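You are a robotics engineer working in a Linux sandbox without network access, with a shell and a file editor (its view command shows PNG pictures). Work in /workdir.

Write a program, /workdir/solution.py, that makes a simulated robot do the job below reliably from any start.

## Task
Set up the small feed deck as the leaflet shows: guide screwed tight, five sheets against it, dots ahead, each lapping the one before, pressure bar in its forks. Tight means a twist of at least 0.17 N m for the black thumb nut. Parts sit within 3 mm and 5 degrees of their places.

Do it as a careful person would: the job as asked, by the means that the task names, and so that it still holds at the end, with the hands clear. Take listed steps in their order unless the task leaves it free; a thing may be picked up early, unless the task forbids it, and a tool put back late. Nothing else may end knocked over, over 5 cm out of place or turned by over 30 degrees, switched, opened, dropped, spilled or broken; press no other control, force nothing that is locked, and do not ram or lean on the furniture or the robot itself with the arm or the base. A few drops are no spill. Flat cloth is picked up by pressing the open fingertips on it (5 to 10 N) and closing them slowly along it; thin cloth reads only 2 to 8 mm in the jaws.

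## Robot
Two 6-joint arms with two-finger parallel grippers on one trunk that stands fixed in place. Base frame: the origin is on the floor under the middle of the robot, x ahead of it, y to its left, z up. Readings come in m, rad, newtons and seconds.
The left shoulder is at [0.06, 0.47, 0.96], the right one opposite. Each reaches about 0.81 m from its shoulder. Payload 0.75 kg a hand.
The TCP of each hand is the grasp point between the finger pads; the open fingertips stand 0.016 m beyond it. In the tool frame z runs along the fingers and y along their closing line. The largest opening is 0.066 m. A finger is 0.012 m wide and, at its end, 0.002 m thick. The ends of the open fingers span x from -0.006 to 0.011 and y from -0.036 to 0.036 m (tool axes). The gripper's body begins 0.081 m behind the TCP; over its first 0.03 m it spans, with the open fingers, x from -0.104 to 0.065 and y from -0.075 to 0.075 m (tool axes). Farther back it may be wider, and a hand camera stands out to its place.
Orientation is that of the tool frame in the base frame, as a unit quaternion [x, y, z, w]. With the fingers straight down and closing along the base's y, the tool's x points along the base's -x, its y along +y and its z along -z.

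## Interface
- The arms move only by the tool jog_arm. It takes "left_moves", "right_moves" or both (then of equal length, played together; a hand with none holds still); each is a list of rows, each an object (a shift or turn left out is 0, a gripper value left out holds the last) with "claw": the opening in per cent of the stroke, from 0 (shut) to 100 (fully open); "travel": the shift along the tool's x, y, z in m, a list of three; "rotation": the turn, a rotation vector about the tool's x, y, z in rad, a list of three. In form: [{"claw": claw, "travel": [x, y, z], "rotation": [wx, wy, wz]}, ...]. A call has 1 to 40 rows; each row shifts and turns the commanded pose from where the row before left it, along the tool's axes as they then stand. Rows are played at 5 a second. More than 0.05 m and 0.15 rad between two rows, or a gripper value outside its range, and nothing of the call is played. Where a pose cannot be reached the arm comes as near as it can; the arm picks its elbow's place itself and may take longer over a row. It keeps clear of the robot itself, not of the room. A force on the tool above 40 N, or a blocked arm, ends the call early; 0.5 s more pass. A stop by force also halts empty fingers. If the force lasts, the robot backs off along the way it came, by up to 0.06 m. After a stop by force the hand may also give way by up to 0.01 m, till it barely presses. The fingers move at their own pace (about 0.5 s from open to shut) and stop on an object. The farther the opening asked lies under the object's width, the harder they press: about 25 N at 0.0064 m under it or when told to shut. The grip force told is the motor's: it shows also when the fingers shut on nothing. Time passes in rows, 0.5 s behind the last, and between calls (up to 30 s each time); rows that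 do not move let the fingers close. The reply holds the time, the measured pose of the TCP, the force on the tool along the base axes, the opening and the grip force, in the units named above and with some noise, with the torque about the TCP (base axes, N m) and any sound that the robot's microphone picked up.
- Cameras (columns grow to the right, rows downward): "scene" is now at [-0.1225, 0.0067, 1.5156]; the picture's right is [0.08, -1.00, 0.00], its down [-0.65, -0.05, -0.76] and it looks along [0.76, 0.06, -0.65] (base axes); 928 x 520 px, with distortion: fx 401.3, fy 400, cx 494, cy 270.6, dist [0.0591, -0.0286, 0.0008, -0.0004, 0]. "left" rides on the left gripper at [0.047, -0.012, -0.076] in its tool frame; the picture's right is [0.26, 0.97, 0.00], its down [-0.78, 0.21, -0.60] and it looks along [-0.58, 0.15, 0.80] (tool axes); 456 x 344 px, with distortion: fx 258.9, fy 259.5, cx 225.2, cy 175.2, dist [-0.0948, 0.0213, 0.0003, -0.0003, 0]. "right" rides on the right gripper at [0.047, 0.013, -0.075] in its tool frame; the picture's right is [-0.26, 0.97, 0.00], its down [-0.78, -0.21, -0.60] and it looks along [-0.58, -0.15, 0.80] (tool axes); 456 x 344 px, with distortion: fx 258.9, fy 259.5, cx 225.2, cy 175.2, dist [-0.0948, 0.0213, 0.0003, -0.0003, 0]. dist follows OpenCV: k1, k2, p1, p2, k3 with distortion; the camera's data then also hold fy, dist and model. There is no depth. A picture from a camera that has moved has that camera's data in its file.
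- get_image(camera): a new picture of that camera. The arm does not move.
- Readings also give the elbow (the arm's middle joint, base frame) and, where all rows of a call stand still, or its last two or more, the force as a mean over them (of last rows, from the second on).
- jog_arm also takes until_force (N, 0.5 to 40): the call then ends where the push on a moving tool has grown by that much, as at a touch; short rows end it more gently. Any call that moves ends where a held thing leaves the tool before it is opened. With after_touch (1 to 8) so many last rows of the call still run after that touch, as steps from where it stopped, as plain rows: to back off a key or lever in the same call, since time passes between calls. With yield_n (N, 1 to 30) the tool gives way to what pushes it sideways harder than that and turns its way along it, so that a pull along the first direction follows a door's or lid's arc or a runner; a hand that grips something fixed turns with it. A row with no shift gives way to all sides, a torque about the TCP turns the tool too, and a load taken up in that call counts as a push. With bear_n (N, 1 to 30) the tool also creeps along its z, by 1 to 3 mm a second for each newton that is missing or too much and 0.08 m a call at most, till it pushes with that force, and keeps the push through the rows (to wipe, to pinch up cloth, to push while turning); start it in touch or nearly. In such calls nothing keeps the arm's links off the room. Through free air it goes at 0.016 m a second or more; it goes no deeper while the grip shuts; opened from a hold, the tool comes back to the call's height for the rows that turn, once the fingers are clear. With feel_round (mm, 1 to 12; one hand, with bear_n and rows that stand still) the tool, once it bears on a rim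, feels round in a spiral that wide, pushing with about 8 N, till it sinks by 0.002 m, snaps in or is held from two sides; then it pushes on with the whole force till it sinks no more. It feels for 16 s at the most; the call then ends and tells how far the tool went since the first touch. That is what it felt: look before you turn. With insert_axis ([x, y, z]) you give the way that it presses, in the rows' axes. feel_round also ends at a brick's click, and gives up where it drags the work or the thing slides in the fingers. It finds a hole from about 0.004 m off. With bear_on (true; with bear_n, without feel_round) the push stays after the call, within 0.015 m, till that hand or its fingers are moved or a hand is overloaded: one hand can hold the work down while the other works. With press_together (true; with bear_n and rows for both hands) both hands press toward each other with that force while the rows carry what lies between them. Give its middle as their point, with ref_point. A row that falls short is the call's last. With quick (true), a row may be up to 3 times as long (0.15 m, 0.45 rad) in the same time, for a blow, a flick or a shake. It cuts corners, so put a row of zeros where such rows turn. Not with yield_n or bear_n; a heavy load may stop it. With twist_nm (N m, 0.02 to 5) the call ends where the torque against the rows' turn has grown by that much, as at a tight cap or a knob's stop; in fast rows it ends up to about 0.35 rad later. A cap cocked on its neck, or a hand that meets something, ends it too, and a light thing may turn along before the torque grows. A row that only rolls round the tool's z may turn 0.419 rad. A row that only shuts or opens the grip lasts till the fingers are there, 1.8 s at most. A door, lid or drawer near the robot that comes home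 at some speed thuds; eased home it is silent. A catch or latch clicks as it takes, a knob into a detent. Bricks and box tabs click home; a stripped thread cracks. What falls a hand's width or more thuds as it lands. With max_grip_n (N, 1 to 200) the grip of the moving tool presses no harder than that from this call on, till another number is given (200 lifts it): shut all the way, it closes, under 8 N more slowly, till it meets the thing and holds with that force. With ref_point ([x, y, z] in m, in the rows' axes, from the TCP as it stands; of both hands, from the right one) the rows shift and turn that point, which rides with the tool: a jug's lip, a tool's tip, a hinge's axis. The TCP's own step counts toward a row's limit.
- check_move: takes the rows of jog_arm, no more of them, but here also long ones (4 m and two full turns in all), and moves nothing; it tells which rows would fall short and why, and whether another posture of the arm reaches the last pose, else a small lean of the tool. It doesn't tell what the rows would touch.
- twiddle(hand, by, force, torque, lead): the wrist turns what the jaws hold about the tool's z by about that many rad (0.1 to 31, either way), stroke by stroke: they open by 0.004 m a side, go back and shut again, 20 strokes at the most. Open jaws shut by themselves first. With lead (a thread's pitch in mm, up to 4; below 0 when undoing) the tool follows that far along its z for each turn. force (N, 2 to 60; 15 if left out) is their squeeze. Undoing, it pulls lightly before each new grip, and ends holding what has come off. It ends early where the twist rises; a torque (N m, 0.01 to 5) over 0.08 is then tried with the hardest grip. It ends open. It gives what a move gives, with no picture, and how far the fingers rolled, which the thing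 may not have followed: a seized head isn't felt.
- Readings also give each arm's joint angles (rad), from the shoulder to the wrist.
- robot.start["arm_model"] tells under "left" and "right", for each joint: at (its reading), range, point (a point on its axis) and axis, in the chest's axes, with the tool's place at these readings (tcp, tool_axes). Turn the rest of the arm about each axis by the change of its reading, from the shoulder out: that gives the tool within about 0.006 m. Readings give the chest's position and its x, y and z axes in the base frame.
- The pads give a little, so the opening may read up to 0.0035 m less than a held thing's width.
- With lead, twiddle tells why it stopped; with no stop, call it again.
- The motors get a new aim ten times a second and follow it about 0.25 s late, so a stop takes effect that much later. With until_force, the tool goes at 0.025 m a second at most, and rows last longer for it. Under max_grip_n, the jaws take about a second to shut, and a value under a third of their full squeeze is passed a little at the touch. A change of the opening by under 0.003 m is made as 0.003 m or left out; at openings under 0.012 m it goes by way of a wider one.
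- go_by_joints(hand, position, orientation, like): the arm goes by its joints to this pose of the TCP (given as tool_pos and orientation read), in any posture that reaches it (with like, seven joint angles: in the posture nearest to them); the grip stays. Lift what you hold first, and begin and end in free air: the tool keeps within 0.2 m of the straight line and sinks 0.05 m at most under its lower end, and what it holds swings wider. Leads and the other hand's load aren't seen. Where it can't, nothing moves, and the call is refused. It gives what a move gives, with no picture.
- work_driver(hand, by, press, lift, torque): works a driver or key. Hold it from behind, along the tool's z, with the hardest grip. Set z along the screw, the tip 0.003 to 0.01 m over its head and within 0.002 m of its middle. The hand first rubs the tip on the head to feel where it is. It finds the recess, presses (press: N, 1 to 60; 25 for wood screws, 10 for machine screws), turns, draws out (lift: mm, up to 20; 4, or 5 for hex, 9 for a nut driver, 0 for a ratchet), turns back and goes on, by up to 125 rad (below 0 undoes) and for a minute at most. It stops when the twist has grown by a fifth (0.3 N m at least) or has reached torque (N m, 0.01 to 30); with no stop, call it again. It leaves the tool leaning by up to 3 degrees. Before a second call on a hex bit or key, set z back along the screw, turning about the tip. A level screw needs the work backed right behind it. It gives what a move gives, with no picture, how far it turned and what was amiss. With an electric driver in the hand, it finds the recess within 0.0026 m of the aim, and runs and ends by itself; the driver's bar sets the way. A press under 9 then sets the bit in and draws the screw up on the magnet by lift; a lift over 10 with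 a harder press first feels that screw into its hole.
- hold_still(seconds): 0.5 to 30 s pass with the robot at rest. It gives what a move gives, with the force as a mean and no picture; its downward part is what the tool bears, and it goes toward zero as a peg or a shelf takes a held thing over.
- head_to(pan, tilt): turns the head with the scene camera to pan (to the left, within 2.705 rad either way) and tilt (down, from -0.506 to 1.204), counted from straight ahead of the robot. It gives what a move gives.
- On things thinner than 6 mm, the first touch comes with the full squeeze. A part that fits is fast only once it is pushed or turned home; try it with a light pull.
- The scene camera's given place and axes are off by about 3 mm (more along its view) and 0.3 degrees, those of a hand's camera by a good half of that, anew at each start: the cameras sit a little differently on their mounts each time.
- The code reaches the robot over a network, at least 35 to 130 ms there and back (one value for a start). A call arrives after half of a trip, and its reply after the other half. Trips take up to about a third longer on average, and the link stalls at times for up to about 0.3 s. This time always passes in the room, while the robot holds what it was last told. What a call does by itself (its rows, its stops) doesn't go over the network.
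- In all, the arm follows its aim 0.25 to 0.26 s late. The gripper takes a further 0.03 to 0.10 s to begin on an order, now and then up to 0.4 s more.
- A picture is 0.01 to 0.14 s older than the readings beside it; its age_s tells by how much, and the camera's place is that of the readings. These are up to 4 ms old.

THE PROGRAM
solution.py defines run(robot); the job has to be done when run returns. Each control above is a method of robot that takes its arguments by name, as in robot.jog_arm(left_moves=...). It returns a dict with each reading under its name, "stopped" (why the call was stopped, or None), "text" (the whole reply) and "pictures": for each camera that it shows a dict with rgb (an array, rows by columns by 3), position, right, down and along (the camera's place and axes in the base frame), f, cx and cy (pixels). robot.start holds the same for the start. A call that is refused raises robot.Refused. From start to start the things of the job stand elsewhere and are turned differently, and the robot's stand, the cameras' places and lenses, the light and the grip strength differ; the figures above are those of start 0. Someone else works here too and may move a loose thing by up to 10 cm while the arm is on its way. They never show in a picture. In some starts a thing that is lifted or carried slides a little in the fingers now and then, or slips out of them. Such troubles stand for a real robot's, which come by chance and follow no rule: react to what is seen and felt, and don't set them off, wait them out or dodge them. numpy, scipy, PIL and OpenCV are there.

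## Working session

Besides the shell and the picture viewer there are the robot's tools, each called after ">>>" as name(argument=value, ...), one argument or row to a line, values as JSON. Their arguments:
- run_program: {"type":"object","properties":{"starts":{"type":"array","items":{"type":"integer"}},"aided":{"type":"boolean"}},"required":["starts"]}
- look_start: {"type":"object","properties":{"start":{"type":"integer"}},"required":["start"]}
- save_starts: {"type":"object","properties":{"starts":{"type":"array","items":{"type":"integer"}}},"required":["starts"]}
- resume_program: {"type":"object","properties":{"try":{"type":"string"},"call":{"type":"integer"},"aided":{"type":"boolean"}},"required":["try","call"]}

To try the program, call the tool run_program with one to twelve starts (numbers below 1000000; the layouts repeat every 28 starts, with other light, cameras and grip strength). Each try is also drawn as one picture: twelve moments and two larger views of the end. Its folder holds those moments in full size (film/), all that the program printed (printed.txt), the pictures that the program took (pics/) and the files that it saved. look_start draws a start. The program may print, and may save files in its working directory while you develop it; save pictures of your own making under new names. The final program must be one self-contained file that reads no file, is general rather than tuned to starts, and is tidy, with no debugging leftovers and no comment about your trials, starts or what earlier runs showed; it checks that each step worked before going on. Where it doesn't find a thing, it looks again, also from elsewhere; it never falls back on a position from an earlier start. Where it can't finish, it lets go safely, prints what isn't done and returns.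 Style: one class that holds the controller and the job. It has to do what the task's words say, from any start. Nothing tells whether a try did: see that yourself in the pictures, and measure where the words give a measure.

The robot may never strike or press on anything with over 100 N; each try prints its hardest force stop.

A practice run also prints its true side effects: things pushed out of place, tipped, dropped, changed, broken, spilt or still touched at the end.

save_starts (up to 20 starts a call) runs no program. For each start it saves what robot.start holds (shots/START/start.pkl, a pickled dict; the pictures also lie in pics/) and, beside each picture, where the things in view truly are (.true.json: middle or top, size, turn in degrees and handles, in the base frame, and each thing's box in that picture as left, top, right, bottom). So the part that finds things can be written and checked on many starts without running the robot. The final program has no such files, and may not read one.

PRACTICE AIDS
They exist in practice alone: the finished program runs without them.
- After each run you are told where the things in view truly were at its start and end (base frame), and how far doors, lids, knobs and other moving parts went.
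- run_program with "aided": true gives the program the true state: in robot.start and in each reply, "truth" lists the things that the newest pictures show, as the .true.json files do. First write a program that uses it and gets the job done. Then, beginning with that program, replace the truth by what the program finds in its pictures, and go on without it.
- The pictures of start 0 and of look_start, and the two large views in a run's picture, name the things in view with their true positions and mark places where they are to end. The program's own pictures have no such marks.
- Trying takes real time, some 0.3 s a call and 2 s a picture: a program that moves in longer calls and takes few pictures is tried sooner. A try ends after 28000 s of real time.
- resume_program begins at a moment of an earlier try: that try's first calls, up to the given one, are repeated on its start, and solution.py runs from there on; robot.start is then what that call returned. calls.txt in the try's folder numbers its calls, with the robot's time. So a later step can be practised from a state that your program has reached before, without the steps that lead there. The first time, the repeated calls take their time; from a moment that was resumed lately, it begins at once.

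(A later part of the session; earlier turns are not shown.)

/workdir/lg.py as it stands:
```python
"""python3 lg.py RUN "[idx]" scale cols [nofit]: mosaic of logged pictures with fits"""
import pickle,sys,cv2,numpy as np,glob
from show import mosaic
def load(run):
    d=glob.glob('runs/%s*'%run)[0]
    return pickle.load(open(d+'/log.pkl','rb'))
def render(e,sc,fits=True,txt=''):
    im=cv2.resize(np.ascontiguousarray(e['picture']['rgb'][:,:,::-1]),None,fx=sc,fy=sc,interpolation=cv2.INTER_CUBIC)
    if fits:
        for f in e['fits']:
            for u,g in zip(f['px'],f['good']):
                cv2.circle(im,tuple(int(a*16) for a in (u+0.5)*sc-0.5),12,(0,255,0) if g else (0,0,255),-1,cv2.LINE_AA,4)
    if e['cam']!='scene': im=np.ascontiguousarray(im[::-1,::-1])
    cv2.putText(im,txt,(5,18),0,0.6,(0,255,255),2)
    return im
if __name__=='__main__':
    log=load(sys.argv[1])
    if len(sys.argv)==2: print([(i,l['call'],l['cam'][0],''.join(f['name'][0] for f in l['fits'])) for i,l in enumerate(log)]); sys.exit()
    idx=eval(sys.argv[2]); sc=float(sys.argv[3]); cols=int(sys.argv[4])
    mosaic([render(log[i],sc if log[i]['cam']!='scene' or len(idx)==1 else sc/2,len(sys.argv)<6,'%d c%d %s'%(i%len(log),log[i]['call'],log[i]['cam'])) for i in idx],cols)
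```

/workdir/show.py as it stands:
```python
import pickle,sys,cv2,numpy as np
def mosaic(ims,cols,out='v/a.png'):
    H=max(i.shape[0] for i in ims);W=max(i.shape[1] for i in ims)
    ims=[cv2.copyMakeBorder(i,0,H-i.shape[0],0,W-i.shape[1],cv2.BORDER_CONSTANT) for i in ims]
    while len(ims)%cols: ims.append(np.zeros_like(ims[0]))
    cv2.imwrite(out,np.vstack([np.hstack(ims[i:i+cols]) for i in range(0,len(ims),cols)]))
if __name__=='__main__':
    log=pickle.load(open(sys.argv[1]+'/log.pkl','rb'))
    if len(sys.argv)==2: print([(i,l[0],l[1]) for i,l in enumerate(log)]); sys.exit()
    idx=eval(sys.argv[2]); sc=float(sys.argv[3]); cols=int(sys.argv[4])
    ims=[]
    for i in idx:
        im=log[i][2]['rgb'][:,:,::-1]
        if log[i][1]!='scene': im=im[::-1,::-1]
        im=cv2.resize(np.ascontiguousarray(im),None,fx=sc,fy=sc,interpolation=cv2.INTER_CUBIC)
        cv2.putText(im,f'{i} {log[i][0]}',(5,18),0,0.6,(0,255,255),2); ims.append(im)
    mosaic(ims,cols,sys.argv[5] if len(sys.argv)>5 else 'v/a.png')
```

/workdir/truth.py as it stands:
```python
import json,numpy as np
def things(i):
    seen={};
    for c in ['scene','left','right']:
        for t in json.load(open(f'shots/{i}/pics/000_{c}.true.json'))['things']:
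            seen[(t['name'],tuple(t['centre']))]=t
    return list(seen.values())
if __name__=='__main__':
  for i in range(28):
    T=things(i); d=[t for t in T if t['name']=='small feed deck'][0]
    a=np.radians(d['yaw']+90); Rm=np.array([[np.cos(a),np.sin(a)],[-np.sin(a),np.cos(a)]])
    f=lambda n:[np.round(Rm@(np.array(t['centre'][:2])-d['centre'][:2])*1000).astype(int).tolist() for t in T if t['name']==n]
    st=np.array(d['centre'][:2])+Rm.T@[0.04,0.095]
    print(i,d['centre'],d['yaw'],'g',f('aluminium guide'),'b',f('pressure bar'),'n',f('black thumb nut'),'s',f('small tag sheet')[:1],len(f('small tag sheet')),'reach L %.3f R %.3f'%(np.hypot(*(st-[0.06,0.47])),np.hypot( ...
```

```bash
cd /workdir && awk '/step 1 /,0' runs/041_start16/trace.txt | grep -v "settle" | head -120
```

```text
#### step 1 the guide on its studs
  [33-33] lies_at False guide [  -2.78 -195.52    0.01    0.01   -0.     -0.09] err [ -2.1   0.5  -0.5   0.    0.  -89.    1.3]
  [33-33] plan right cost 5.9 staged True grip [ -3.27 -26.    24.36   0.   150.     0.  ] end [ -5.  -30.   41.1   0.    0.    0. ]
         steer 34 want [-293,-140,573,-426,-607,1078] miss [-6,-7,-3,3,-2,7] lead [-1,-27,-7,-2,-2,8] way [-1,1,1,-1,-1,1] reach 430
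  [33-34] travel 
      pic 9 right fit DECK share 0.68 n 70 rms 0.32 step [-0.13 -0.18  0.07  0.06  0.02  0.01] sd [0.63 0.45 0.44 0.2  0.19 0.18]
      pic 9 right fit GUIDE share 1.00 n 197 rms 0.25 step [-1.49  0.75 -0.04  0.24  0.18  0.12] sd [0.59 0.14 0.67 0.66 0.26 0.09]
      pic 9 right fit GUIDE share 1.00 n 197 rms 0.24 step [-1.51 -1.27 -0.01  0.21  0.18  0.12] sd [0.59 0.14 0.67 0.66 0.26 0.09]
      pic 9 right fit GUIDE share 1.00 n 197 rms 0.24 step [-0.21 -0.03  0.03  0.08  0.11  0.01] sd [0.38 0.08 0.23 0.23 0.16 0.09]
  [35-35] recognise True guide [  -4.48 -194.76    0.03    0.09    0.11    0.03] err [  0.6  -0.2  -0.5   0.    0.1 -89.    1.5]
         steer 36 want [-23,105,-60,-30,-41,1] miss [1,-5,8,-10,-4,14] lead [4,-21,-5,-5,-1,3] way [-1,1,-1,-1,-1,0] reach 446
         steer 37 want [-1,45,-11,-39,-23,41] miss [2,-21,-7,-11,6,1] lead [3,-18,-12,-2,2,-2] way [-1,1,-1,-1,-1,1] reach 448
         steer 38 want [-5,24,13,3,-23,8] miss [1,-23,-11,-9,9,-2] lead [2,-1,-6,3,-3,-3] way [-1,1,1,1,-1,1] reach 442
         steer 39 want [-1,23,11,10,-9,0] miss [0,-22,-10,-10,3,-1] lead [1,17,2,10,-10,-1] way [-1,1,1,1,-1,0] reach 440
   [40] jog_arm stopped: stopped in row 1 (right hand): the force on the tool passed its limit at 47 N (the readings are from after the stop); the commanded pose is now the measured one
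         steer 40 want [0,22,9,11,-3,0] miss [0,-25,-10,-6,5,-5] lead [1,35,10,18,-13,-1] way [0,1,1,1,-1,0] reach 444
  [33-40] pick raised the right arm was stopped: stopped in row 1 (right hand): the force on the tool passed its limit at 47 N (the readings are from after the stop); the commanded pose is now the measured one
Setback: the right arm was stopped: stopped in row 1 (right hand): the force on the tool passed its limit at 47 N (the readings are from after the stop); the commanded pose is now the measured one.
         steer 42 want [0,-110,-6,143,86,-162] miss [1,6,3,-3,-2,-1] lead [0,0,0,0,0,0] way [0,-1,-1,1,1,-1] reach 447
  [40-42] let_go 
  [40-42] free_hands 
         steer 43 want [0,-73,-21,85,76,-101] miss [-1,4,0,2,-4,-2] lead [0,-5,-2,3,2,1] way [0,-1,-1,1,1,-1] reach 451
         steer 45 want [-937,-886,222,578,1021,-1318] miss [-4,-14,6,-3,-7,-9] lead [0,-20,-6,0,0,0] way [-1,-1,-1,-1,1,-1] reach 405
      pic 10 scene fit DECK share 0.89 n 1289 rms 0.26 step [ 6.19 -1.51 -6.37 -0.01 -0.06  1.43] sd [1.46 0.24 1.6  0.19 0.18 0.15]
      pic 10 scene fit DECK share 0.59 n 854 rms 0.27 step [ 3.8  -0.53 -6.62 -0.01 -0.02  1.43] sd [1.68 0.24 1.74 0.19 0.19 0.18]
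      pic 10 scene fit DECK share 0.72 n 1039 rms 0.28 step [21.94 -1.75 -6.92 -0.   -0.02  1.42] sd [1.65 0.23 1.68 0.19 0.19 0.15]
  [47-47] lies_at False guide [  -4.48 -194.76    0.03    0.09    0.11    0.03] err [ 62.6 -10.2  -0.5   0.    0.1 -88.    1.5]
  [47-47] plan right cost 6.1 staged True grip [-16.54 -26.    24.11   0.   160.     0.  ] end [ -5.  -30.   41.1   0.    0.    0. ]
         steer 48 want [937,968,-219,-365,-965,1182] miss [7,9,-2,-3,7,13] lead [3,-9,-11,0,6,7] way [1,1,1,-1,-1,1] reach 449
  [47-48] travel 
      pic 11 right fit DECK share 0.67 n 37 rms 0.52 step [-0.18 -0.74  1.   -0.06 -0.04  0.09] sd [0.54 0.46 0.4  0.21 0.21 0.19]
      pic 11 right fit GUIDE share 0.36 n 91 rms 0.13 step [-1.16 -3.88 -0.32  0.55  1.08  0.36] sd [3.41 0.51 1.79 1.29 1.25 0.27]
      pic 11 right fit GUIDE share 0.69 n 259 rms 0.32 step [-0.23  2.29 -1.69  3.15 -0.05  0.65] sd [2.88 0.16 0.7  1.34 0.28 0.06]
      pic 11 right fit GUIDE share 0.72 n 229 rms 0.36 step [-0.6  -0.36 -0.15 -0.02 -0.14  0.06] sd [2.06 0.1  0.21 0.27 0.2  0.06]
  [49-49] recognise True guide [   3.4  -205.62   -0.15   -0.02   -0.14    0.75] err [ 54.5   0.5  -0.3   0.    0.1 -88.    2.2]
         steer 50 want [-58,72,-30,-11,-70,-51] miss [-9,3,3,2,-1,-10] lead [-3,-16,-9,2,0,-3] way [-1,1,-1,-1,-1,-1] reach 458
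         steer 51 want [8,1,-2,-2,-5,10] miss [-5,2,-1,-5,0,11] lead [-3,-19,-12,1,2,5] way [1,1,-1,-1,-1,1] reach 458
         steer 52 want [6,-1,0,3,2,-9] miss [1,1,0,-1,0,5] lead [1,-19,-12,5,2,-4] way [1,-1,0,1,1,-1] reach 457
         steer 53 want [-1,32,-1,-18,-29,18] miss [2,-1,-2,3,5,2] lead [1,-20,-12,6,2,-9] way [0,1,0,-1,-1,1] reach 457
         steer 54 want [-3,7,4,-5,-15,0] miss [2,-2,1,-7,-6,1] lead [1,-19,-12,3,-2,-10] way [-1,1,1,-1,-1,0] reach 455
         steer 55 want [-2,2,-2,6,7,0] miss [-3,0,-1,12,-2,-11] lead [-1,-18,-12,4,-2,-10] way [-1,1,-1,1,1,0] reach 459
      pic 12 right fit GUIDE share 0.88 n 113 rms 0.27 step [-0.13 -0.11  0.22  0.02  0.13 -0.04] sd [1.48 0.08 0.22 0.3  0.22 0.07]
         held 58 guide err [ 54.5   0.9   0.    0.    0.5 -87.    2.5] w 2.3 z 19
         steer 58 want [0,-55,0,30,51,-36] miss [0,13,-4,2,-1,-7] lead [1,-18,-12,-1,-1,-8] way [0,-1,0,1,1,-1] reach 458
  [47-58] pick 
         held 59 guide err [ 54.6   1.2  -0.3   0.    0.2 -88.    1.6] w 2.3 z 77
         steer 59 want [256,321,-826,62,547,96] miss [3,-11,10,1,-2,1] lead [1,-28,-12,-2,0,-2] way [1,1,1,-1,-1,1] reach 578
  [58-59] travel 
      pic 13 right fit DECK share 0.96 n 356 rms 0.35 step [ 0.72  0.63 -0.33  0.07  0.07 -0.03] sd [0.19 0.17 0.12 0.09 0.12 0.06]
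      pic 13 right fit GUIDE share 0.67 n 30 rms 0.27 step [ 0.01  0.3  -0.03  0.29  0.25 -0.74] sd [1.   0.31 0.59 0.67 0.63 0.35]
      pic 13 right fit GUIDE share 0.70 n 32 rms 0.32 step [ 2.24  1.06 -3.    1.62 -0.3  -1.07] sd [4.92 0.33 2.74 2.36 0.94 0.51]
  [59-60] check_hold None held [ -7.44 -28.95  76.63   0.42   0.09  -0.38] w 2.3 F [-1.6, -2.2, 1.0]
         held 61 guide err [ 55.    2.   -0.5   0.    0.1 -88.    1.4] w 2.3 z 60
         steer 61 want [-5,17,27,-5,-49,0] miss [-2,-9,15,-4,2,3] lead [-1,-19,-12,-4,0,-3] way [-1,1,1,-1,-1,0] reach 575
         held 62 guide err [ 55.    2.   -0.3   1.    0.7 -87.    1.9] w 2.3 z 57
         steer 62 want [2,6,-7,0,-12,0] miss [-1,10,-13,5,2,-6] lead [0,-12,-24,-1,-1,-3] way [1,1,-1,0,-1,0] reach 577
         held 63 guide err [ 54.9   2.3   0.    0.    0.4 -87.    1.7] w 2.3 z 50
         steer 63 want [2,5,2,-7,0,10] miss [1,1,8,-3,-8,2] lead [1,-20,-14,-2,-3,-3] way [1,1,1,-1,0,1] reach 576
         held 64 guide err [ 55.1   2.3  -0.5   1.    0.7 -88.    1.5] w 2.3 z 59
         steer 64 want [0,0,-9,0,10,0] miss [-1,2,-24,8,15,-8] lead [0,-21,-20,0,1,-4] way [0,0,-1,0,1,0] reach 578
         held 65 guide err [ 55.    2.2  -0.9   1.    0.3 -87.    1.9] w 2.3 z 51
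         steer 65 want [0,4,9,-3,0,0] miss [0,0,8,-6,-11,-2] lead [0,-21,-13,-4,-6,-4] way [0,1,1,-1,0,0] reach 577
         held 66 guide err [ 54.6   2.   -0.    1.    0.  -87.    1.7] w 2.3 z 48
         steer 66 want [0,3,4,2,-7,11] miss [0,2,-2,2,1,-6] lead [0,-21,-19,0,0,-4] way [0,1,1,1,-1,1] reach 577
         held 67 guide err [ 54.7   1.8   1.1   2.    0.7 -88.    1.5] w 2.3 z 45
         steer 67 want [0,4,5,-3,-9,9] miss [-1,-3,3,2,-9,1] lead [0,-21,-18,-1,-1,1] way [0,1,1,-1,-1,1] reach 576
         held 68 guide err [ 54.7   1.5   1.8   2.    0.5 -87.    1.6] w 2.3 z 44
         steer 68 want [0,4,2,-2,0,0] miss [1,-2,0,-3,-2,1] lead [0,-19,-20,-3,2,0] way [0,1,1,-1,0,0] reach 576
         held 69 guide err [ 54.6   1.5   2.1   2.    0.3 -87.    1.4] w 2.3 z 43
         steer 69 want [0,3,0,0,2,0] miss [1,4,-14,-1,12,0] lead [0,-17,-20,0,2,0] way [0,1,0,0,1,0] reach 577
  [60-69] lower True held [ -4.26 -29.37  43.41   0.09  -0.25  -0.04] w 2.3 F [-8.4, -10.4, 3.2]
         steer 71 want [0,-61,-51,15,107,-37] miss [0,16,-20,4,9,-4] lead [0,-19,-15,0,-3,0] way [0,-1,-1,1,1,-1] reach 583
  [69-71] let_go 
  [71-71] plan left cost 1.2 staged False grip [-18.27 -26.    24.36   0.   150.     0.  ] end [ 2.4 78.5 37.   0.   0.   0. ]
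         steer 72 want [-1133,-1358,1129,291,434,-1169] miss [7,-33,-10,-4,10,6] lead [0,-32,-11,-3,-5,3] way [-1,-1,-1,-1,1,-1] reach 406
         steer 73 want [1224,1289,-958,-509,-546,1449] miss [5,-1,44,-5,-24,10] lead [3,-13,-7,1,-4,-2] way [1,1,1,-1,-1,1] reach 566
  [71-73] travel 
      pic 14 left fit DECK share 0.81 n 629 rms 0.38 step [ 0.14 -0.03  0.06 -0.08 -0.03 -0.18] sd [0.45 0.19 0.14 0.11 0.08 0.07]
      pic 14 left fit GUIDE share 0.57 n 165 rms 0.20 step [-6.02  1.49 -0.33  2.44 -2.42  1.02] sd [2.52 0.6  1.22 1.16 0.27 0.11]
      pic 14 left fit GUIDE share 0.58 n 148 rms 0.16 step [-4.02  1.16  0.15  2.01 -2.44 -2.01] sd [2.47 0.6  1.25 1.16 0.31 0.15]
      pic 14 left fit GUIDE share 0.56 n 143 rms 0.52 step [ 1.74 -0.39  1.01  1.11 -1.04  0.63] sd [1.51 0.15 0.24 0.22 0.23 0.14]
  [74-74] recognise True guide [ -9.62 -28.91  42.11   1.08  -1.07   1.6 ] err [ 60.1   1.3   3.4   2.    1.5 -87.    3. ]
         steer 75 want [-19,99,-126,-28,24,12] miss [1,-5,12,0,2,4] lead [-1,-13,-30,5,10,-11] way [-1,1,-1,-1,1,1] reach 578
         steer 76 want [-1,2,0,-2,-15,0] miss [2,4,-3,-2,5,-1] lead [-2,-8,-39,5,9,-14] way [-1,1,0,-1,-1,0] reach 577
         steer 77 want [-1,25,-2,-5,-20,17] miss [0,-2,0,-1,-10,-3] lead [-3,-10,-39,7,4,-14] way [-1,1,-1,-1,-1,1] reach 578
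         steer 78 want [0,3,7,0,0,8] miss [0,3,-1,-2,-5,4] lead [-3,-9,-39,8,8,-11] way [0,1,1,0,0,1] reach 576
         steer 79 want [0,0,-3,0,9,0] miss [-1,1,-20,5,13,-13] lead [-3,-10,-38,8,9,-14] way [0,0,-1,0,1,0] reach 578
         steer 80 want [0,3,10,0,-4,0] miss [0,-4,7,3,-12,-1] lead [-3,-10,-35,6,4,-10] way [0,1,1,0,-1,0] reach 577
         steer 81 want [0,0,0,-4,6,6] miss [0,1,7,-5,-9,7] lead [-3,-7,-40,6,8,-10] way [0,0,0,-1,1,1] reach 578
         steer 82 want [0,-2,-2,0,3,0] miss [0,0,6,-2,-1,1] lead [-3,-7,-40,10,15,-16] way [0,-1,-1,0,1,0] reach 578
         steer 83 want [0,0,-6,1,0,0] miss [0,2,0,-2,2,1] lead [-3,-7,-45,10,16,-16] way [0,0,-1,0,0,0] reach 578
      pic 15 left fit GUIDE share 0.38 n 28 rms 0.18 step [ 0.94  0.64  0.25 -0.03 -0.44  0.29] sd [1.32 0.36 0.28 0.3  0.18 0.27]
         steer 85 want [0,0,-2,-4,0,0] miss [0,0,-9,5,4,-12] lead [-3,-7,-45,10,16,-16] way [0,0,-1,-1,0,0] reach 578
         steer 86 want [0,1,6,-3,0,15] miss [2,-1,12,-6,-8,-1] lead [-3,-7,-38,6,15,-13] way [0,1,1,-1,0,1] reach 576
         steer 87 want [0,1,-9,0,7,7] miss [1,1,-4,-1,9,-1] lead [-3,-6,-47,6,20,-12] way [0,1,-1,0,1,1] reach 578
         held 89 guide err [ 59.4   2.8   2.8   3.    2.2 -87.    3.5] w 2.3 z 57
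         steer 89 want [0,-38,-11,14,42,-29] miss [0,18,-2,3,6,0] lead [-3,-6,-44,6,17,-11] way [0,-1,-1,1,1,-1] reach 579
  [71-89] pick 
         held 90 guide err [ 58.9   1.4   2.7   2.    0.9 -88.    1.7] w 2.3 z 76
         steer 90 want [-146,-344,616,-51,-344,10] miss [-4,-10,-4,-5,0,4] lead [-3,-20,-43,4,13,-11] way [-1,1,1,-1,-1,1] reach 496
  [89-90] travel 
      pic 16 left fit DECK share 0.98 n 366 rms 0.29 step [ 0.5  -0.18  0.46  0.01 -0.07  0.01] sd [0.64 0.16 0.35 0.14 0.13 0.09]
      pic 16 left fit GUIDE share 0.44 n 16 rms 0.26 step [-0.    0.04  0.05  1.48 -0.6   0.34] sd [1.   0.5  0.59 0.69 0.62 0.58]
      pic 16 left fit GUIDE share 0.38 n 15 rms 0.51 step [-0.11 -0.1   1.8  -0.18 -4.68  0.28] sd [4.98 0.46 2.32 2.1  0.67 0.58]
  [90-91] check_hold None held [ 5.85 78.32 76.13  0.8  -1.24  0.57] w 2.3 F [0.4, -1.2, 1.6]
         held 92 guide err [ 60.1   0.3   1.4   2.    0.2 -89.    1. ] w 2.3 z 65
         steer 92 want [-7,9,21,22,-38,-10] miss [4,3,-10,-1,5,-7] lead [0,-12,-40,7,13,-14] way [-1,1,1,1,-1,-1] reach 493
         held 93 guide err [ 59.1   0.5   0.6   2.    0.4 -89.    1.3] w 2.3 z 63
         steer 93 want [-4,0,5,6,0,0] miss [0,0,-1,8,-2,-6] lead [-3,-14,-32,9,8,-9] way [-1,0,1,1,0,0] reach 492
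         held 94 guide err [ 59.9   1.    0.3   2.    0.2 -89.    1.6] w 2.3 z 60
         steer 94 want [0,4,6,-16,-9,17] miss [0,0,-2,4,2,0] lead [-3,-14,-32,7,8,-9] way [0,1,1,-1,-1,1] reach 491
         held 95 guide err [ 59.4   0.5   1.1   1.    0.3 -89.    1.2] w 2.3 z 59
         steer 95 want [0,6,0,-5,-1,0] miss [0,-3,1,-7,-2,1] lead [-3,-14,-30,4,7,-9] way [0,1,0,-1,0,0] reach 492
         held 96 guide err [ 59.    0.7   1.    1.    0.3 -89.    1.3] w 2.3 z 56
         steer 96 want [0,2,0,7,0,0] miss [0,2,-1,3,0,-4] lead [-3,-12,-30,5,7,-9] way [0,1,0,1,0,0] reach 492
         held 97 guide err [ 59.2   0.6   1.    2.    0.  -89.    1.3] w 2.3 z 55
         steer 97 want [0,2,4,-10,-7,12] miss [0,1,-4,3,0,-5] lead [-3,-13,-30,2,7,-9] way [0,1,1,-1,-1,1] reach 490
         held 98 guide err [ 59.    0.2   1.    1.    0.5 -89.    1.4] w 2.3 z 55
         steer 98 want [0,0,2,0,0,0] miss [-1,0,-2,-4,8,0] lead [-3,-13,-27,0,7,-5] way [0,0,1,0,0,0] reach 490
  [91-98] lower True held [ 3.01 79.83 55.46  0.51  0.01 -0.02] w 2.3 F [0.1, -0.3, -0.9]
```

```bash
cd /workdir && python3 lg.py 041_start16 "[9,11,12,13,14,15]" 1.2 3 && for r in 041_start12 041_start21 041_start18 041_start8 041_start15; do echo $r; awk '/step 1 /,/step 2 /' runs/$r/trace.txt | grep "fit GUIDE\|recognise\|plan " | cut -c1-170; done
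```

```text
041_start12
  [33-33] plan right cost 1.3 staged False grip [-18.27 -26.    24.36   0.   150.     0.  ] end [ 2.4 78.5 37.   0.   0.   0. ]
      pic 9 right fit GUIDE share 0.93 n 201 rms 0.19 step [-2.27  1.92 -0.6  -0.01  0.02  0.21] sd [0.62 0.16 0.62 0.58 0.24 0.1 ]
      pic 9 right fit GUIDE share 0.93 n 201 rms 0.19 step [ 1.74  1.9  -0.51 -0.07  0.03  0.21] sd [0.63 0.16 0.63 0.58 0.24 0.1 ]
      pic 9 right fit GUIDE share 0.94 n 202 rms 0.20 step [ 0.11  0.04 -0.24 -0.16  0.16  0.01] sd [0.39 0.09 0.24 0.23 0.15 0.1 ]
  [35-35] recognise True guide [  -4.85 -194.38   -0.24   -0.16    0.16    0.1 ] err [ -0.1  -0.6  -0.3   0.    0.2 -89.    0.6]
      pic 10 right fit GUIDE share 1.00 n 112 rms 0.27 step [ 0.05  0.39  0.16 -0.01 -0.02 -0.05] sd [1.18 0.05 0.15 0.27 0.15 0.06]
      pic 11 right fit GUIDE share 0.98 n 50 rms 0.21 step [ 0.    0.27 -0.06  0.45 -0.2  -0.21] sd [1.   0.19 0.57 0.62 0.26 0.17]
      pic 11 right fit GUIDE share 0.94 n 48 rms 0.18 step [ 0.07  0.18 -0.56  0.98 -0.22 -0.22] sd [5.   0.36 1.87 1.93 0.32 0.21]
  [73-73] recognise True guide [ 2.29 77.89 36.95  0.01  0.08  0.2 ] err [  0.4   0.1  -1.5   0.    0.1 -89.    0.8]
041_start21
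  [33-33] plan right cost 5.5 staged True grip [ -3.27 -26.    24.36   0.   150.     0.  ] end [ -5.  -30.   41.1   0.    0.    0. ]
      pic 9 right fit GUIDE share 1.00 n 200 rms 0.21 step [-0.62 -1.18  0.82  0.21 -0.05  0.3 ] sd [0.56 0.12 0.61 0.6  0.26 0.09]
      pic 9 right fit GUIDE share 1.00 n 200 rms 0.21 step [-2.59 -1.17  0.77  0.24 -0.06  0.3 ] sd [0.56 0.12 0.61 0.6  0.26 0.09]
      pic 9 right fit GUIDE share 1.00 n 200 rms 0.24 step [-0.26 -0.1   0.37  0.3  -0.14  0.04] sd [0.37 0.08 0.23 0.23 0.15 0.09]
  [35-35] recognise True guide [  -5.02 -196.15    0.37    0.3    -0.14    0.22] err [ -0.7   1.1  -0.9   0.    0.3 -91.   -0.7]
      pic 10 right fit GUIDE share 1.00 n 117 rms 0.22 step [-0.18  0.05  0.6   0.02  0.16 -0.06] sd [1.12 0.04 0.15 0.27 0.16 0.06]
      pic 11 right fit GUIDE share 1.00 n 50 rms 0.05 step [ 0.    0.2  -0.01  1.04 -0.24  0.12] sd [1.   0.15 0.57 0.63 0.22 0.12]
      pic 11 right fit GUIDE share 1.00 n 50 rms 0.05 step [-0.04  0.19 -0.09  1.13 -0.25  0.12] sd [5.   0.35 1.82 1.94 0.22 0.12]
  [55-55] plan left cost 0.7 staged False grip [ -3.27 -26.    24.36   0.   150.     0.  ] end [ 2.4 78.5 37.   0.   0.   0. ]
      pic 12 left fit GUIDE share 0.88 n 167 rms 0.24 step [ 0.07  1.62 -0.01  0.12 -0.12  0.15] sd [1.6  0.71 1.45 0.91 0.39 0.27]
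      pic 12 left fit GUIDE share 0.88 n 167 rms 0.24 step [ 1.69  1.49  0.28 -0.04 -0.09  0.16] sd [1.6  0.71 1.45 0.91 0.39 0.27]
      pic 12 left fit GUIDE share 0.88 n 167 rms 0.24 step [ 0.03 -0.01  0.03  0.04 -0.08  0.01] sd [0.46 0.17 0.28 0.26 0.19 0.13]
  [58-58] recognise True guide [ -4.93 -28.38  41.13   0.04  -0.08   0.16] err [ -0.6   0.3  -0.6   0.    0.1 -91.   -0.8]
      pic 13 left fit GUIDE share 0.90 n 87 rms 0.20 step [-0.12 -0.45  0.46 -0.06  0.1   0.03] sd [1.14 0.09 0.18 0.24 0.16 0.1 ]
      pic 14 left fit GUIDE share 0.98 n 54 rms 0.14 step [ 0.01  0.19 -0.01  0.26 -0.03 -0.38] sd [1.   0.09 0.59 0.56 0.27 0.18]
      pic 14 left fit GUIDE share 0.98 n 54 rms 0.15 step [ 0.12  0.18 -0.08  0.33 -0.03 -0.38] sd [4.99 0.19 2.6  2.44 0.28 0.18]
  [92-92] recognise True guide [ 2.36 78.66 36.91 -0.06  0.17 -0.  ] err [ -0.7  -0.6  -1.4   0.    0.2 -91.   -0.9]
041_start18
      pic 9 scene fit GUIDE share 0.65 n 388 rms 0.31 step [ 1.04  1.86  0.04 -0.12 -0.1  -0.33] sd [1.48 0.8  1.78 0.67 0.34 0.25]
      pic 9 scene fit GUIDE share 0.39 n 230 rms 0.30 step [-1.41  1.91 -0.38 -0.21 -0.09 -0.2 ] sd [1.62 0.81 1.81 0.69 0.52 0.28]
      pic 9 scene fit GUIDE share 0.34 n 211 rms 0.32 step [ 2.93  1.68  0.28 -0.14  0.17 -0.38] sd [1.82 0.82 1.83 0.7  0.61 0.33]
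      pic 9 scene fit GUIDE share 0.33 n 210 rms 0.37 step [ 5.68  1.84  1.18 -0.16 -0.3  -0.04] sd [2.03 0.81 1.75 0.69 0.58 0.35]
      pic 9 scene fit GUIDE share 0.65 n 387 rms 0.31 step [ 1.07  1.84  0.02 -0.12 -0.07 -0.34] sd [1.48 0.8  1.77 0.67 0.34 0.25]
      pic 9 scene fit GUIDE share 0.38 n 227 rms 0.30 step [-1.41  1.88 -0.41 -0.2  -0.07 -0.21] sd [1.63 0.81 1.82 0.69 0.53 0.28]
      pic 9 scene fit GUIDE share 0.34 n 210 rms 0.32 step [ 3.01  1.66  0.29 -0.14  0.18 -0.38] sd [1.81 0.82 1.83 0.7  0.61 0.33]
      pic 9 scene fit GUIDE share 0.34 n 213 rms 0.37 step [ 5.58  1.82  1.19 -0.16 -0.33 -0.03] sd [2.02 0.81 1.75 0.69 0.58 0.35]
      pic 9 scene fit GUIDE share 0.65 n 388 rms 0.33 step [ 0.01  0.04  0.   -0.02 -0.02 -0.03] sd [0.54 0.28 0.3  0.3  0.23 0.23]
      pic 10 right fit GUIDE share 0.90 n 474 rms 0.29 step [ 0.04 -2.98 -0.37  1.08 -0.13  0.01] sd [1.38 0.36 1.41 0.76 0.36 0.12]
      pic 10 right fit GUIDE share 0.55 n 300 rms 0.27 step [-1.15 -2.71 -0.79  1.49 -0.21 -0.07] sd [2.22 0.41 1.67 0.87 0.72 0.17]
      pic 10 right fit GUIDE share 0.59 n 317 rms 0.27 step [ 0.12 -2.96 -0.45  1.38 -0.35 -0.08] sd [2.41 0.43 1.74 0.9  0.81 0.19]
      pic 10 right fit GUIDE share 0.37 n 155 rms 0.58 step [3.92 4.88 1.28 0.61 0.63 1.17] sd [1.61 0.73 1.69 0.99 0.41 0.21]
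      pic 10 right fit GUIDE share 0.90 n 474 rms 0.29 step [ 0.26 -2.97 -0.52  0.94 -0.05  0.03] sd [1.38 0.35 1.41 0.76 0.36 0.12]
      pic 10 right fit GUIDE share 0.56 n 297 rms 0.29 step [-8.47 -2.53 -1.69  1.48 -0.95 -0.19] sd [1.33 0.42 1.69 0.88 0.82 0.19]
      pic 10 right fit GUIDE share 0.59 n 315 rms 0.27 step [ 0.31 -2.97 -0.52  1.19 -0.35 -0.08] sd [2.39 0.42 1.72 0.89 0.8  0.18]
      pic 10 right fit GUIDE share 0.37 n 155 rms 0.58 step [3.96 4.83 1.28 0.54 0.75 1.21] sd [1.61 0.72 1.69 1.   0.41 0.21]
      pic 10 right fit GUIDE share 0.91 n 451 rms 0.34 step [ 0.1  -0.16  0.06  0.18 -0.02 -0.02] sd [0.44 0.13 0.29 0.27 0.18 0.11]
      pic 11 right fit GUIDE share 0.98 n 524 rms 0.30 step [ 0.72  0.12 -0.6   0.63 -0.19 -0.03] sd [0.39 0.13 0.84 0.84 0.34 0.08]
      pic 11 right fit GUIDE share 0.98 n 524 rms 0.30 step [ 0.71  3.29 -0.58  0.61 -0.19 -0.03] sd [0.39 0.13 0.84 0.84 0.34 0.08]
      pic 11 right fit GUIDE share 0.98 n 522 rms 0.31 step [ 0.19 -0.1   0.02  0.08 -0.03 -0.  ] sd [0.2  0.09 0.26 0.26 0.17 0.08]
  [40-40] recognise True guide [  -4.53 -194.86    0.02    0.08   -0.02   -0.04] err [  0.2  -0.1  -0.5   0.    0.1 -90.   -0.2]
  [40-40] plan right cost 0.1 staged False grip [  0.23 -26.    23.32   0.   170.     0.  ] end [ 2.4 78.5 37.   0.   0.   0. ]
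      pic 12 right fit GUIDE share 0.89 n 186 rms 0.23 step [-0.36  0.34  0.06 -0.22  0.04  0.07] sd [0.43 0.14 0.65 0.57 0.24 0.09]
      pic 12 right fit GUIDE share 0.89 n 186 rms 0.23 step [ 1.59 -1.61  0.06 -0.21  0.04  0.07] sd [0.42 0.14 0.65 0.56 0.24 0.09]
      pic 12 right fit GUIDE share 0.89 n 186 rms 0.23 step [ 0.    0.01 -0.01 -0.03 -0.01 -0.  ] sd [0.26 0.08 0.24 0.23 0.15 0.08]
  [42-42] recognise True guide [  -4.85 -194.5    -0.01   -0.03   -0.01    0.03] err [  0.5  -0.5  -0.5   0.    0.  -90.   -0.2]
      pic 13 right fit GUIDE share 0.92 n 109 rms 0.28 step [ 0.05 -0.08  0.38 -0.01  0.03  0.01] sd [0.98 0.05 0.2  0.28 0.19 0.06]
      pic 14 right fit GUIDE share 0.96 n 44 rms 0.23 step [-0.02 -0.48  0.07  0.19 -0.32 -0.38] sd [1.   0.12 0.59 0.55 0.36 0.16]
      pic 14 right fit GUIDE share 0.98 n 44 rms 0.21 step [-0.36 -0.4   1.32 -0.85 -0.51 -0.45] sd [4.99 0.28 2.58 2.24 0.42 0.18]
  [77-77] recognise True guide [ 1.26 77.66 37.01 -0.01  0.03 -0.05] err [  0.5   0.3  -1.5   0.    0.  -90.   -0.2]
041_start8
  [33-33] plan right cost 4.2 staged True grip [  0.23 -26.    23.32   0.   170.     0.  ] end [ -5.  -30.   41.1   0.    0.    0. ]
      pic 9 right fit GUIDE share 0.98 n 197 rms 0.23 step [-2.65  0.28  0.67  0.33 -0.1   0.17] sd [0.41 0.15 0.71 0.6  0.26 0.09]
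      pic 9 right fit GUIDE share 0.98 n 196 rms 0.23 step [-0.65 -1.71  0.66  0.35 -0.1   0.16] sd [0.41 0.15 0.72 0.61 0.26 0.09]
      pic 9 right fit GUIDE share 0.98 n 197 rms 0.25 step [-0.04 -0.06  0.32  0.3  -0.16  0.02] sd [0.24 0.08 0.25 0.23 0.15 0.09]
  [35-35] recognise True guide [  -5.31 -195.18    0.32    0.3    -0.17    0.1 ] err [  0.1   0.3  -0.8   0.    0.3 -89.    1.3]
      pic 10 right fit GUIDE share 0.91 n 106 rms 0.30 step [-0.14 -0.25  0.67  0.02  0.06 -0.06] sd [0.97 0.06 0.2  0.28 0.2  0.06]
      pic 11 right fit GUIDE share 0.98 n 41 rms 0.24 step [-0.    0.08 -0.01  0.05 -0.23  0.24] sd [1.   0.13 0.59 0.56 0.41 0.17]
      pic 11 right fit GUIDE share 0.98 n 41 rms 0.24 step [-0.03  0.06 -0.1   0.14 -0.24  0.22] sd [5.   0.28 2.6  2.3  0.47 0.18]
  [58-58] plan left cost 0.1 staged False grip [  0.23 -26.    23.32   0.   170.     0.  ] end [ 2.4 78.5 37.   0.   0.   0. ]
      pic 12 left fit GUIDE share 0.90 n 168 rms 0.50 step [ 0.19  1.42 -0.22  0.13 -0.19  0.3 ] sd [0.76 0.57 1.19 0.52 0.43 0.24]
      pic 12 left fit GUIDE share 0.90 n 167 rms 0.49 step [ 2.03  1.41 -0.18  0.07 -0.21  0.29] sd [0.76 0.57 1.18 0.51 0.44 0.24]
      pic 12 left fit GUIDE share 0.87 n 161 rms 0.46 step [ 0.18 -0.03  0.01  0.03 -0.05  0.07] sd [0.34 0.16 0.28 0.25 0.19 0.11]
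  [61-61] recognise True guide [ -4.72 -28.68  41.11   0.03  -0.05   0.37] err [  0.1  -0.2  -0.6   0.    0.1 -88.    1.6]
      pic 13 left fit GUIDE share 0.78 n 77 rms 0.33 step [-0.31 -0.3   0.83  0.    0.05  0.04] sd [0.93 0.11 0.23 0.27 0.18 0.09]
      pic 14 left fit GUIDE share 0.67 n 39 rms 0.34 step [ 0.04 -0.96  0.1  -1.08  0.65  0.11] sd [1.   0.15 0.59 0.59 0.37 0.22]
      pic 14 left fit GUIDE share 0.65 n 36 rms 0.31 step [ 0.44 -1.29 -9.69  8.06  1.09  0.25] sd [5.   0.42 1.92 1.38 0.42 0.25]
  [98-98] recognise True guide [ 1.62 79.12 36.92 -0.08  0.16 -0.4 ] err [  1.1  -1.1  -1.4   0.    0.2 -89.    0.8]
041_start15
  [33-33] plan right cost 3.7 staged False grip [-20.66 -26.    23.68   0.   135.     0.  ] end [ 2.4 78.5 37.   0.   0.   0. ]
      pic 9 right fit GUIDE share 1.00 n 248 rms 0.26 step [-0.41  0.43 -0.25  0.24  0.04  0.32] sd [0.84 0.1  0.48 0.63 0.2  0.08]
      pic 9 right fit GUIDE share 1.00 n 248 rms 0.25 step [ 1.5  -1.71 -0.21  0.18  0.03  0.31] sd [0.85 0.1  0.48 0.63 0.2  0.08]
      pic 9 right fit GUIDE share 1.00 n 248 rms 0.26 step [-0.07  0.   -0.06  0.01  0.05 -0.01] sd [0.63 0.07 0.21 0.24 0.15 0.07]
  [35-35] recognise True guide [  -3.59 -195.24   -0.06    0.01    0.05    0.19] err [ -1.9   0.3  -0.4   0.    0.1 -90.    0.3]
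      pic 10 right fit GUIDE share 0.78 n 66 rms 0.23 step [-0.37 -0.07  0.26  0.05  0.12 -0.08] sd [1.32 0.08 0.09 0.28 0.08 0.07]
      pic 11 right fit GUIDE share 0.91 n 127 rms 0.22 step [-0.3  -0.18 -0.25  0.21 -0.12  0.29] sd [0.79 0.22 0.41 0.53 0.1  0.09]
      pic 11 right fit GUIDE share 0.90 n 126 rms 0.21 step [-0.55 -0.32 -0.41  0.47 -0.16  0.27] sd [1.38 0.27 0.65 0.77 0.15 0.13]
  [74-74] recognise True guide [ 0.88 79.68 36.99 -0.04  0.07  0.33] err [  0.3  -0.7  -1.5   0.    0.1 -90.    0.5]
```

View /workdir/v/a.png

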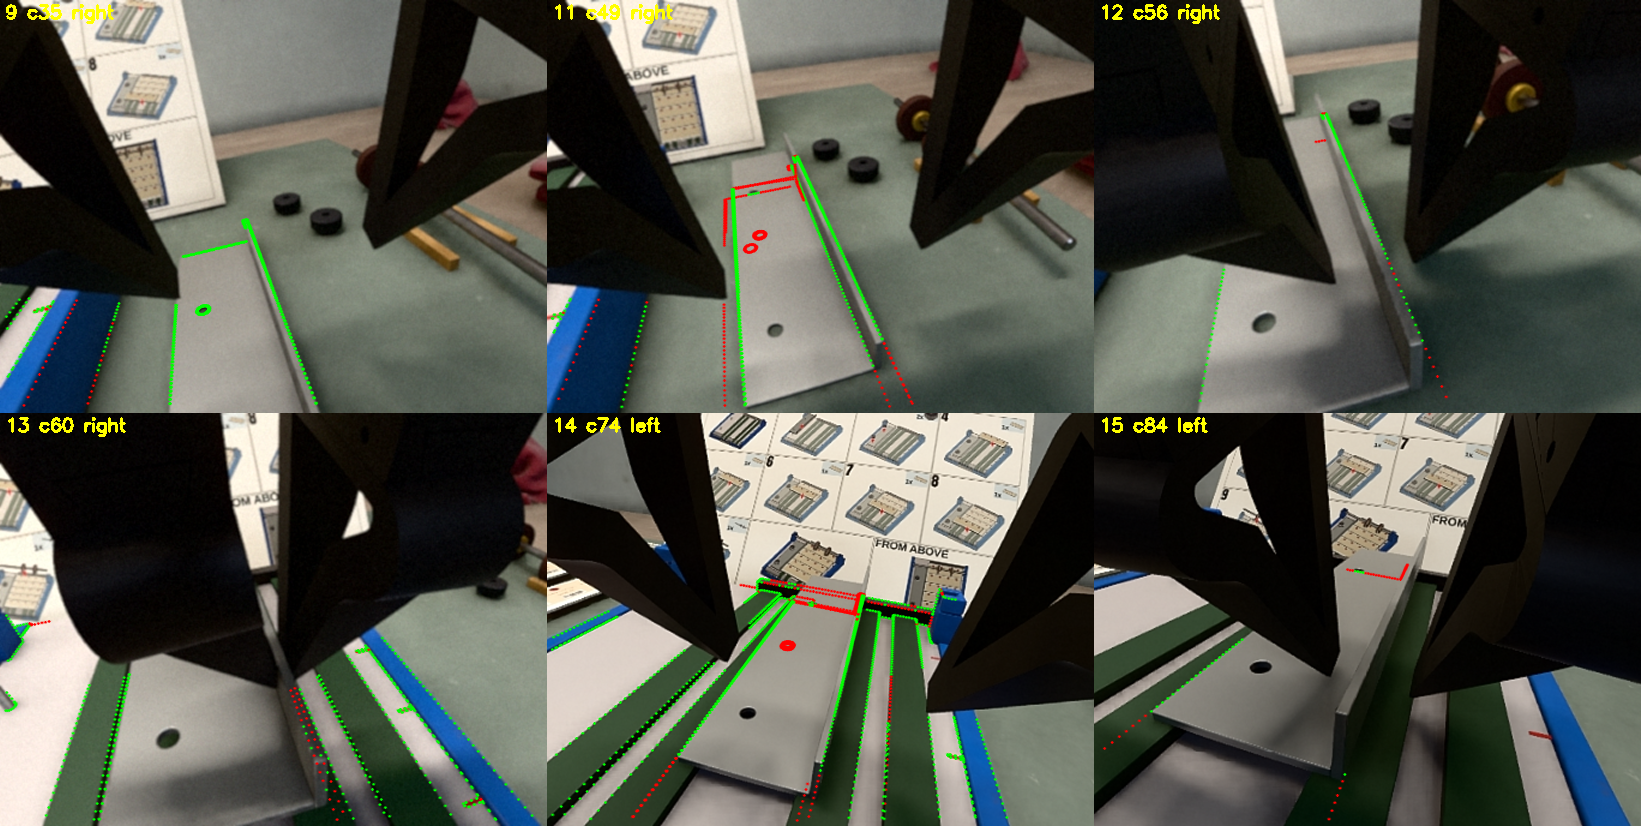

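```bash
cd /workdir
awk '/step 4 /,0' runs/041_start15/trace.txt | grep -v "settle\|steer" | cut -c1-170 | head -40; cat p1.py; grep -n "nut" runs/038_start15/trace.txt | grep "plan\|nut None" | head; grep -n "plan " runs/038_start15/trace.txt | head -8
```

```text
#### step 4 the near nut on its stud
      pic 20 scene fit NUT share 0.36 n 62 rms 0.64 step [-3.84  0.86 -0.08 -0.    0.    0.  ] sd [0.63 0.36 0.5  0.3  0.3  1.  ]
      pic 20 scene fit NUT share 0.00 n 0 rms 9.00 step [0. 0. 0. 0. 0. 0.] sd [4.  4.  0.5 0.3 0.3 1. ]
      pic 20 scene fit NUT share 0.72 n 122 rms 0.54 step [-1.93 -1.01 -0.03 -0.01 -0.03 -0.  ] sd [0.62 0.31 0.5  0.3  0.3  1.  ]
      pic 20 scene fit NUT share 0.00 n 0 rms 9.00 step [0. 0. 0. 0. 0. 0.] sd [4.  4.  0.5 0.3 0.3 1. ]
      pic 20 scene fit NUT share 0.36 n 62 rms 0.63 step [-3.92  0.97 -0.08  0.    0.01  0.  ] sd [0.63 0.36 0.5  0.3  0.3  1.  ]
      pic 20 scene fit NUT share 0.00 n 0 rms 9.00 step [0. 0. 0. 0. 0. 0.] sd [4.  4.  0.5 0.3 0.3 1. ]
      pic 20 scene fit NUT share 0.72 n 122 rms 0.54 step [-1.93 -1.02 -0.03 -0.01 -0.03 -0.  ] sd [0.62 0.31 0.5  0.3  0.3  1.  ]
      pic 20 scene fit NUT share 0.00 n 0 rms 9.00 step [0. 0. 0. 0. 0. 0.] sd [4.  4.  0.5 0.3 0.3 1. ]
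      pic 20 scene fit NUT share 0.72 n 123 rms 0.54 step [-0.05 -0.02 -0.   -0.01 -0.02  0.  ] sd [0.49 0.31 0.3  0.3  0.3  2.  ]
  [156-157] travel 
      pic 21 right fit DECK share 0.75 n 248 rms 0.46 step [ 0.37  0.53 -0.17  0.08  0.05  0.15] sd [0.29 0.22 0.38 0.15 0.16 0.13]
      pic 21 right fit NUT share 0.37 n 56 rms 0.54 step [-3.48 -0.53 -0.04 -0.03  0.04 -0.  ] sd [0.37 0.21 0.49 0.3  0.3  1.  ]
      pic 21 right fit NUT share 0.51 n 77 rms 0.56 step [-0.83  1.56 -0.04 -0.03  0.03 -0.  ] sd [0.37 0.22 0.48 0.3  0.3  1.  ]
      pic 21 right fit NUT share 0.51 n 77 rms 0.55 step [ 0.    0.01 -0.02 -0.03  0.03 -0.  ] sd [0.25 0.17 0.3  0.3  0.3  2.  ]
  [158-158] recognise True nut [208.43 -98.87  -0.02  -0.03   0.03  -0.  ] err None
  [153-158] search None nut [208.43 -98.87  -0.02  -0.03   0.03  -0.  ] err None
  [158-158] lies_at False nut [208.43 -98.87  -0.02  -0.03   0.03  -0.  ] err None
  [158-158] plan inf
Setback: no hand can take the nut to its place.
  [158-158] free_hands 
      pic 22 scene fit DECK share 0.87 n 1280 rms 0.27 step [ 5.38 -1.19 -7.45 -0.03  0.01  0.25] sd [1.15 0.23 1.55 0.19 0.18 0.14]
      pic 22 scene fit DECK share 0.72 n 1057 rms 0.30 step [-1.39 -1.16 -6.05 -0.03 -0.07  0.21] sd [1.25 0.23 1.63 0.19 0.19 0.16]
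      pic 22 scene fit DECK share 0.85 n 1251 rms 0.39 step [24.78 -1.23 -6.22 -0.02 -0.06  0.22] sd [1.42 0.22 1.62 0.19 0.19 0.15]
      pic 23 scene fit NUT share 0.00 n 0 rms 9.00 step [0. 0. 0. 0. 0. 0.] sd [4.  4.  0.5 0.3 0.3 1. ]
      pic 23 scene fit NUT share 0.00 n 0 rms 9.00 step [0. 0. 0. 0. 0. 0.] sd [4.  4.  0.5 0.3 0.3 1. ]
      pic 23 scene fit NUT share 0.00 n 0 rms 9.00 step [0. 0. 0. 0. 0. 0.] sd [4.  4.  0.5 0.3 0.3 1. ]
      pic 23 scene fit NUT share 0.51 n 86 rms 0.57 step [-0.6   1.37 -0.02 -0.01  0.05  0.  ] sd [0.62 0.34 0.5  0.3  0.3  1.  ]
      pic 23 scene fit NUT share 0.65 n 110 rms 0.40 step [-1.17 -0.24 -0.03 -0.    0.03 -0.  ] sd [0.52 0.26 0.5  0.3  0.3  1.  ]
      pic 23 scene fit NUT share 0.54 n 84 rms 0.45 step [-0.22 -1.91 -0.01 -0.01 -0.03 -0.  ] sd [0.56 0.3  0.5  0.3  0.3  1.  ]
      pic 23 scene fit NUT share 0.45 n 63 rms 0.50 step [ 1.16 -1.36  0.02 -0.   -0.04  0.  ] sd [0.54 0.37 0.5  0.3  0.3  1.  ]
      pic 23 scene fit NUT share 0.52 n 74 rms 0.53 step [ 0.01  0.73  0.   -0.   -0.02 -0.  ] sd [0.53 0.36 0.5  0.3  0.3  1.  ]
      pic 23 scene fit NUT share 0.52 n 74 rms 0.53 step [ 0.01  0.73  0.   -0.   -0.02 -0.  ] sd [0.53 0.36 0.5  0.3  0.3  1.  ]
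      pic 23 scene fit NUT share 0.62 n 104 rms 0.51 step [-3.03 -4.52 -0.06  0.01  0.02 -0.01] sd [0.52 0.27 0.5  0.3  0.3  1.  ]
      pic 23 scene fit NUT share 0.54 n 84 rms 0.45 step [-0.22 -1.91 -0.01 -0.01 -0.03 -0.  ] sd [0.56 0.3  0.5  0.3  0.3  1.  ]
      pic 23 scene fit NUT share 0.48 n 67 rms 0.53 step [ 1.13 -4.86  0.02 -0.   -0.04 -0.  ] sd [0.54 0.36 0.5  0.3  0.3  1.  ]
      pic 23 scene fit NUT share 0.00 n 0 rms 9.00 step [0. 0. 0. 0. 0. 0.] sd [4.  4.  0.5 0.3 0.3 1. ]
      pic 23 scene fit NUT share 0.00 n 0 rms 9.00 step [0. 0. 0. 0. 0. 0.] sd [4.  4.  0.5 0.3 0.3 1. ]
      pic 23 scene fit NUT share 0.00 n 0 rms 9.00 step [0. 0. 0. 0. 0. 0.] sd [4.  4.  0.5 0.3 0.3 1. ]
      pic 23 scene fit NUT share 0.52 n 88 rms 0.58 step [-0.66  1.42 -0.02 -0.01  0.05  0.  ] sd [0.62 0.34 0.5  0.3  0.3  1.  ]
from vision import *
from truth import things
import time,sys,pickle
np.set_printoptions(suppress=True,precision=1,linewidth=200)
class R: pass
def make(i):
    r=R(); r.start=pickle.load(open('shots/%d/start.pkl'%i,'rb'))
    job=FeedDeckJob(r)
    T=things(i); d=[t for t in T if t['name']=='small feed deck'][0]
    job.deck=frame([d['centre'][0],d['centre'][1],0.736],about('z',np.radians(d['yaw']+90)))
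    for name,kind,count in (('small tag sheet',KINDS.sheet,5),('pressure bar',KINDS.bar,1),('aluminium guide',KINDS.guide,1),('black thumb nut',KINDS.nut,2)):
        L=[t for t in T if t['name']==name]
        for t in L:
            pose=job.deck@kind.lying
            pose[:2,3]=t['centre'][:2]
            job.parts.append(SimpleNamespace(kind=kind,solids=kind.solids,pose=pose,lost=False,task=None,landmark=False,decoys=[],bad_grips=[]))
        if len(L)!=count: print('   missing',name,len(L))
    return job
def desc(p):
    if p.cost==np.inf: return 'INF'
    tool=p.end@p.grip
    return '%s%.1f/%d%s'%(p.arm.name[0],p.cost,np.degrees(np.arccos(-tool[2,2])),'S' if p.staged else '')
def move(job,task,kind,place):
    part=job.part_for(task,kind,place); out=''
    for _ in range(3):
        p=job.plan(part,place); out+=desc(p)
        if p.cost==np.inf: break
        part.pose=p.place
        if not p.staged: break
        out+='>'
    part.pose=place
    return part,out
if __name__=='__main__':
  for i in eval(sys.argv[1]):
    job=make(i); t=time.time(); o=[]
    o.append('G '+move(job,'guide',KINDS.guide,job.deck@GUIDE_PLACE)[1])
    for stud in STUDS:
        try:
            nut,s=move(job,stud,KINDS.nut,job.deck@pose_at(*stud,STUD_TOP))
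        except Exception as e:
            o.append('N ?'); continue
        nut.pose=job.deck@pose_at(*stud,BED+PLATE)
        p=job.plan_strokes(nut)
        o.append('N '+s+(' [%s p%d %d]'%(p.arm.name[0],np.degrees(np.arccos(-p.grip[2,2])),np.degrees(p.first-p.last)) if p.cost<np.inf else ' [INF]'))
    for k in range(5):
        lap = np.arcsin(SHEET_THICKNESS / SHEET_STEP) if k else 0.0
        place = job.deck @ pose_at(TAILS[k] + SHEET_HALF_WIDTH, SHEET_Y, BELT, -90)
        place = place @ raised_ways([0], [np.degrees(lap)])[0][1]
        try: o.append('S '+move(job,k,KINDS.sheet,place)[1])
        except Exception as e: o.append('S ?')
    o.append('B '+move(job,'bar',KINDS.bar,job.deck@BAR_PLACE)[1])
    print(i,job.deck[:2,3]*1000,' '.join(o),'%.0fs'%(time.time()-t),flush=True)
65:   nut None [  79.31 -263.09    0.49   -0.      0.01    0.  ]
68:  [33-33] plan right cost 4.0 staged True grip [  2. -26.  22.   0. 180.   0.] end [ -5.  -30.   41.1   0.    0.    0. ]
98:  [53-53] plan left cost 0.0 staged False grip [  2. -26.  22.   0. 180.   0.] end [ 2.4 78.5 37.   0.   0.   0. ]
133:  [72-72] plan left cost 0.0 staged False grip [  2. -26.  22.   0. 180.   0.] end [ 2.4 78.5 37.   0.   0.   0. ]
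253:  [140-140] plan right cost 3.6 staged False grip [ -3.1    0.    21.77   0.   145.     0.  ] end [47.4 90.  55.   0.   0.  60. ]
351:  [232-232] plan right cost 2.2 staged False grip [   7.73    0.     19.86   -0.   -150.     -0.  ] end [-77.6  90.   55.    0.    0.  -75. ]
430:  [312-312] plan left cost 0.9 staged False grip [ -0.12   0.    15.02   0.   168.     0.  ] end [ 99.39 -29.8   47.82   7.85  -7.85 -89.75]
480:  [343-343] plan left cost 0.4 staged False grip [  2.    0.   13.5   0.  180.    0. ] end [ 54.4  -29.8   47.03   6.53  -6.53 -89.83]
527:  [372-372] plan left cost 0.4 staged False grip [  2.    0.   13.5   0.  180.    0. ] end [  9.4  -29.8   47.03   6.53  -6.53 -89.83]
```

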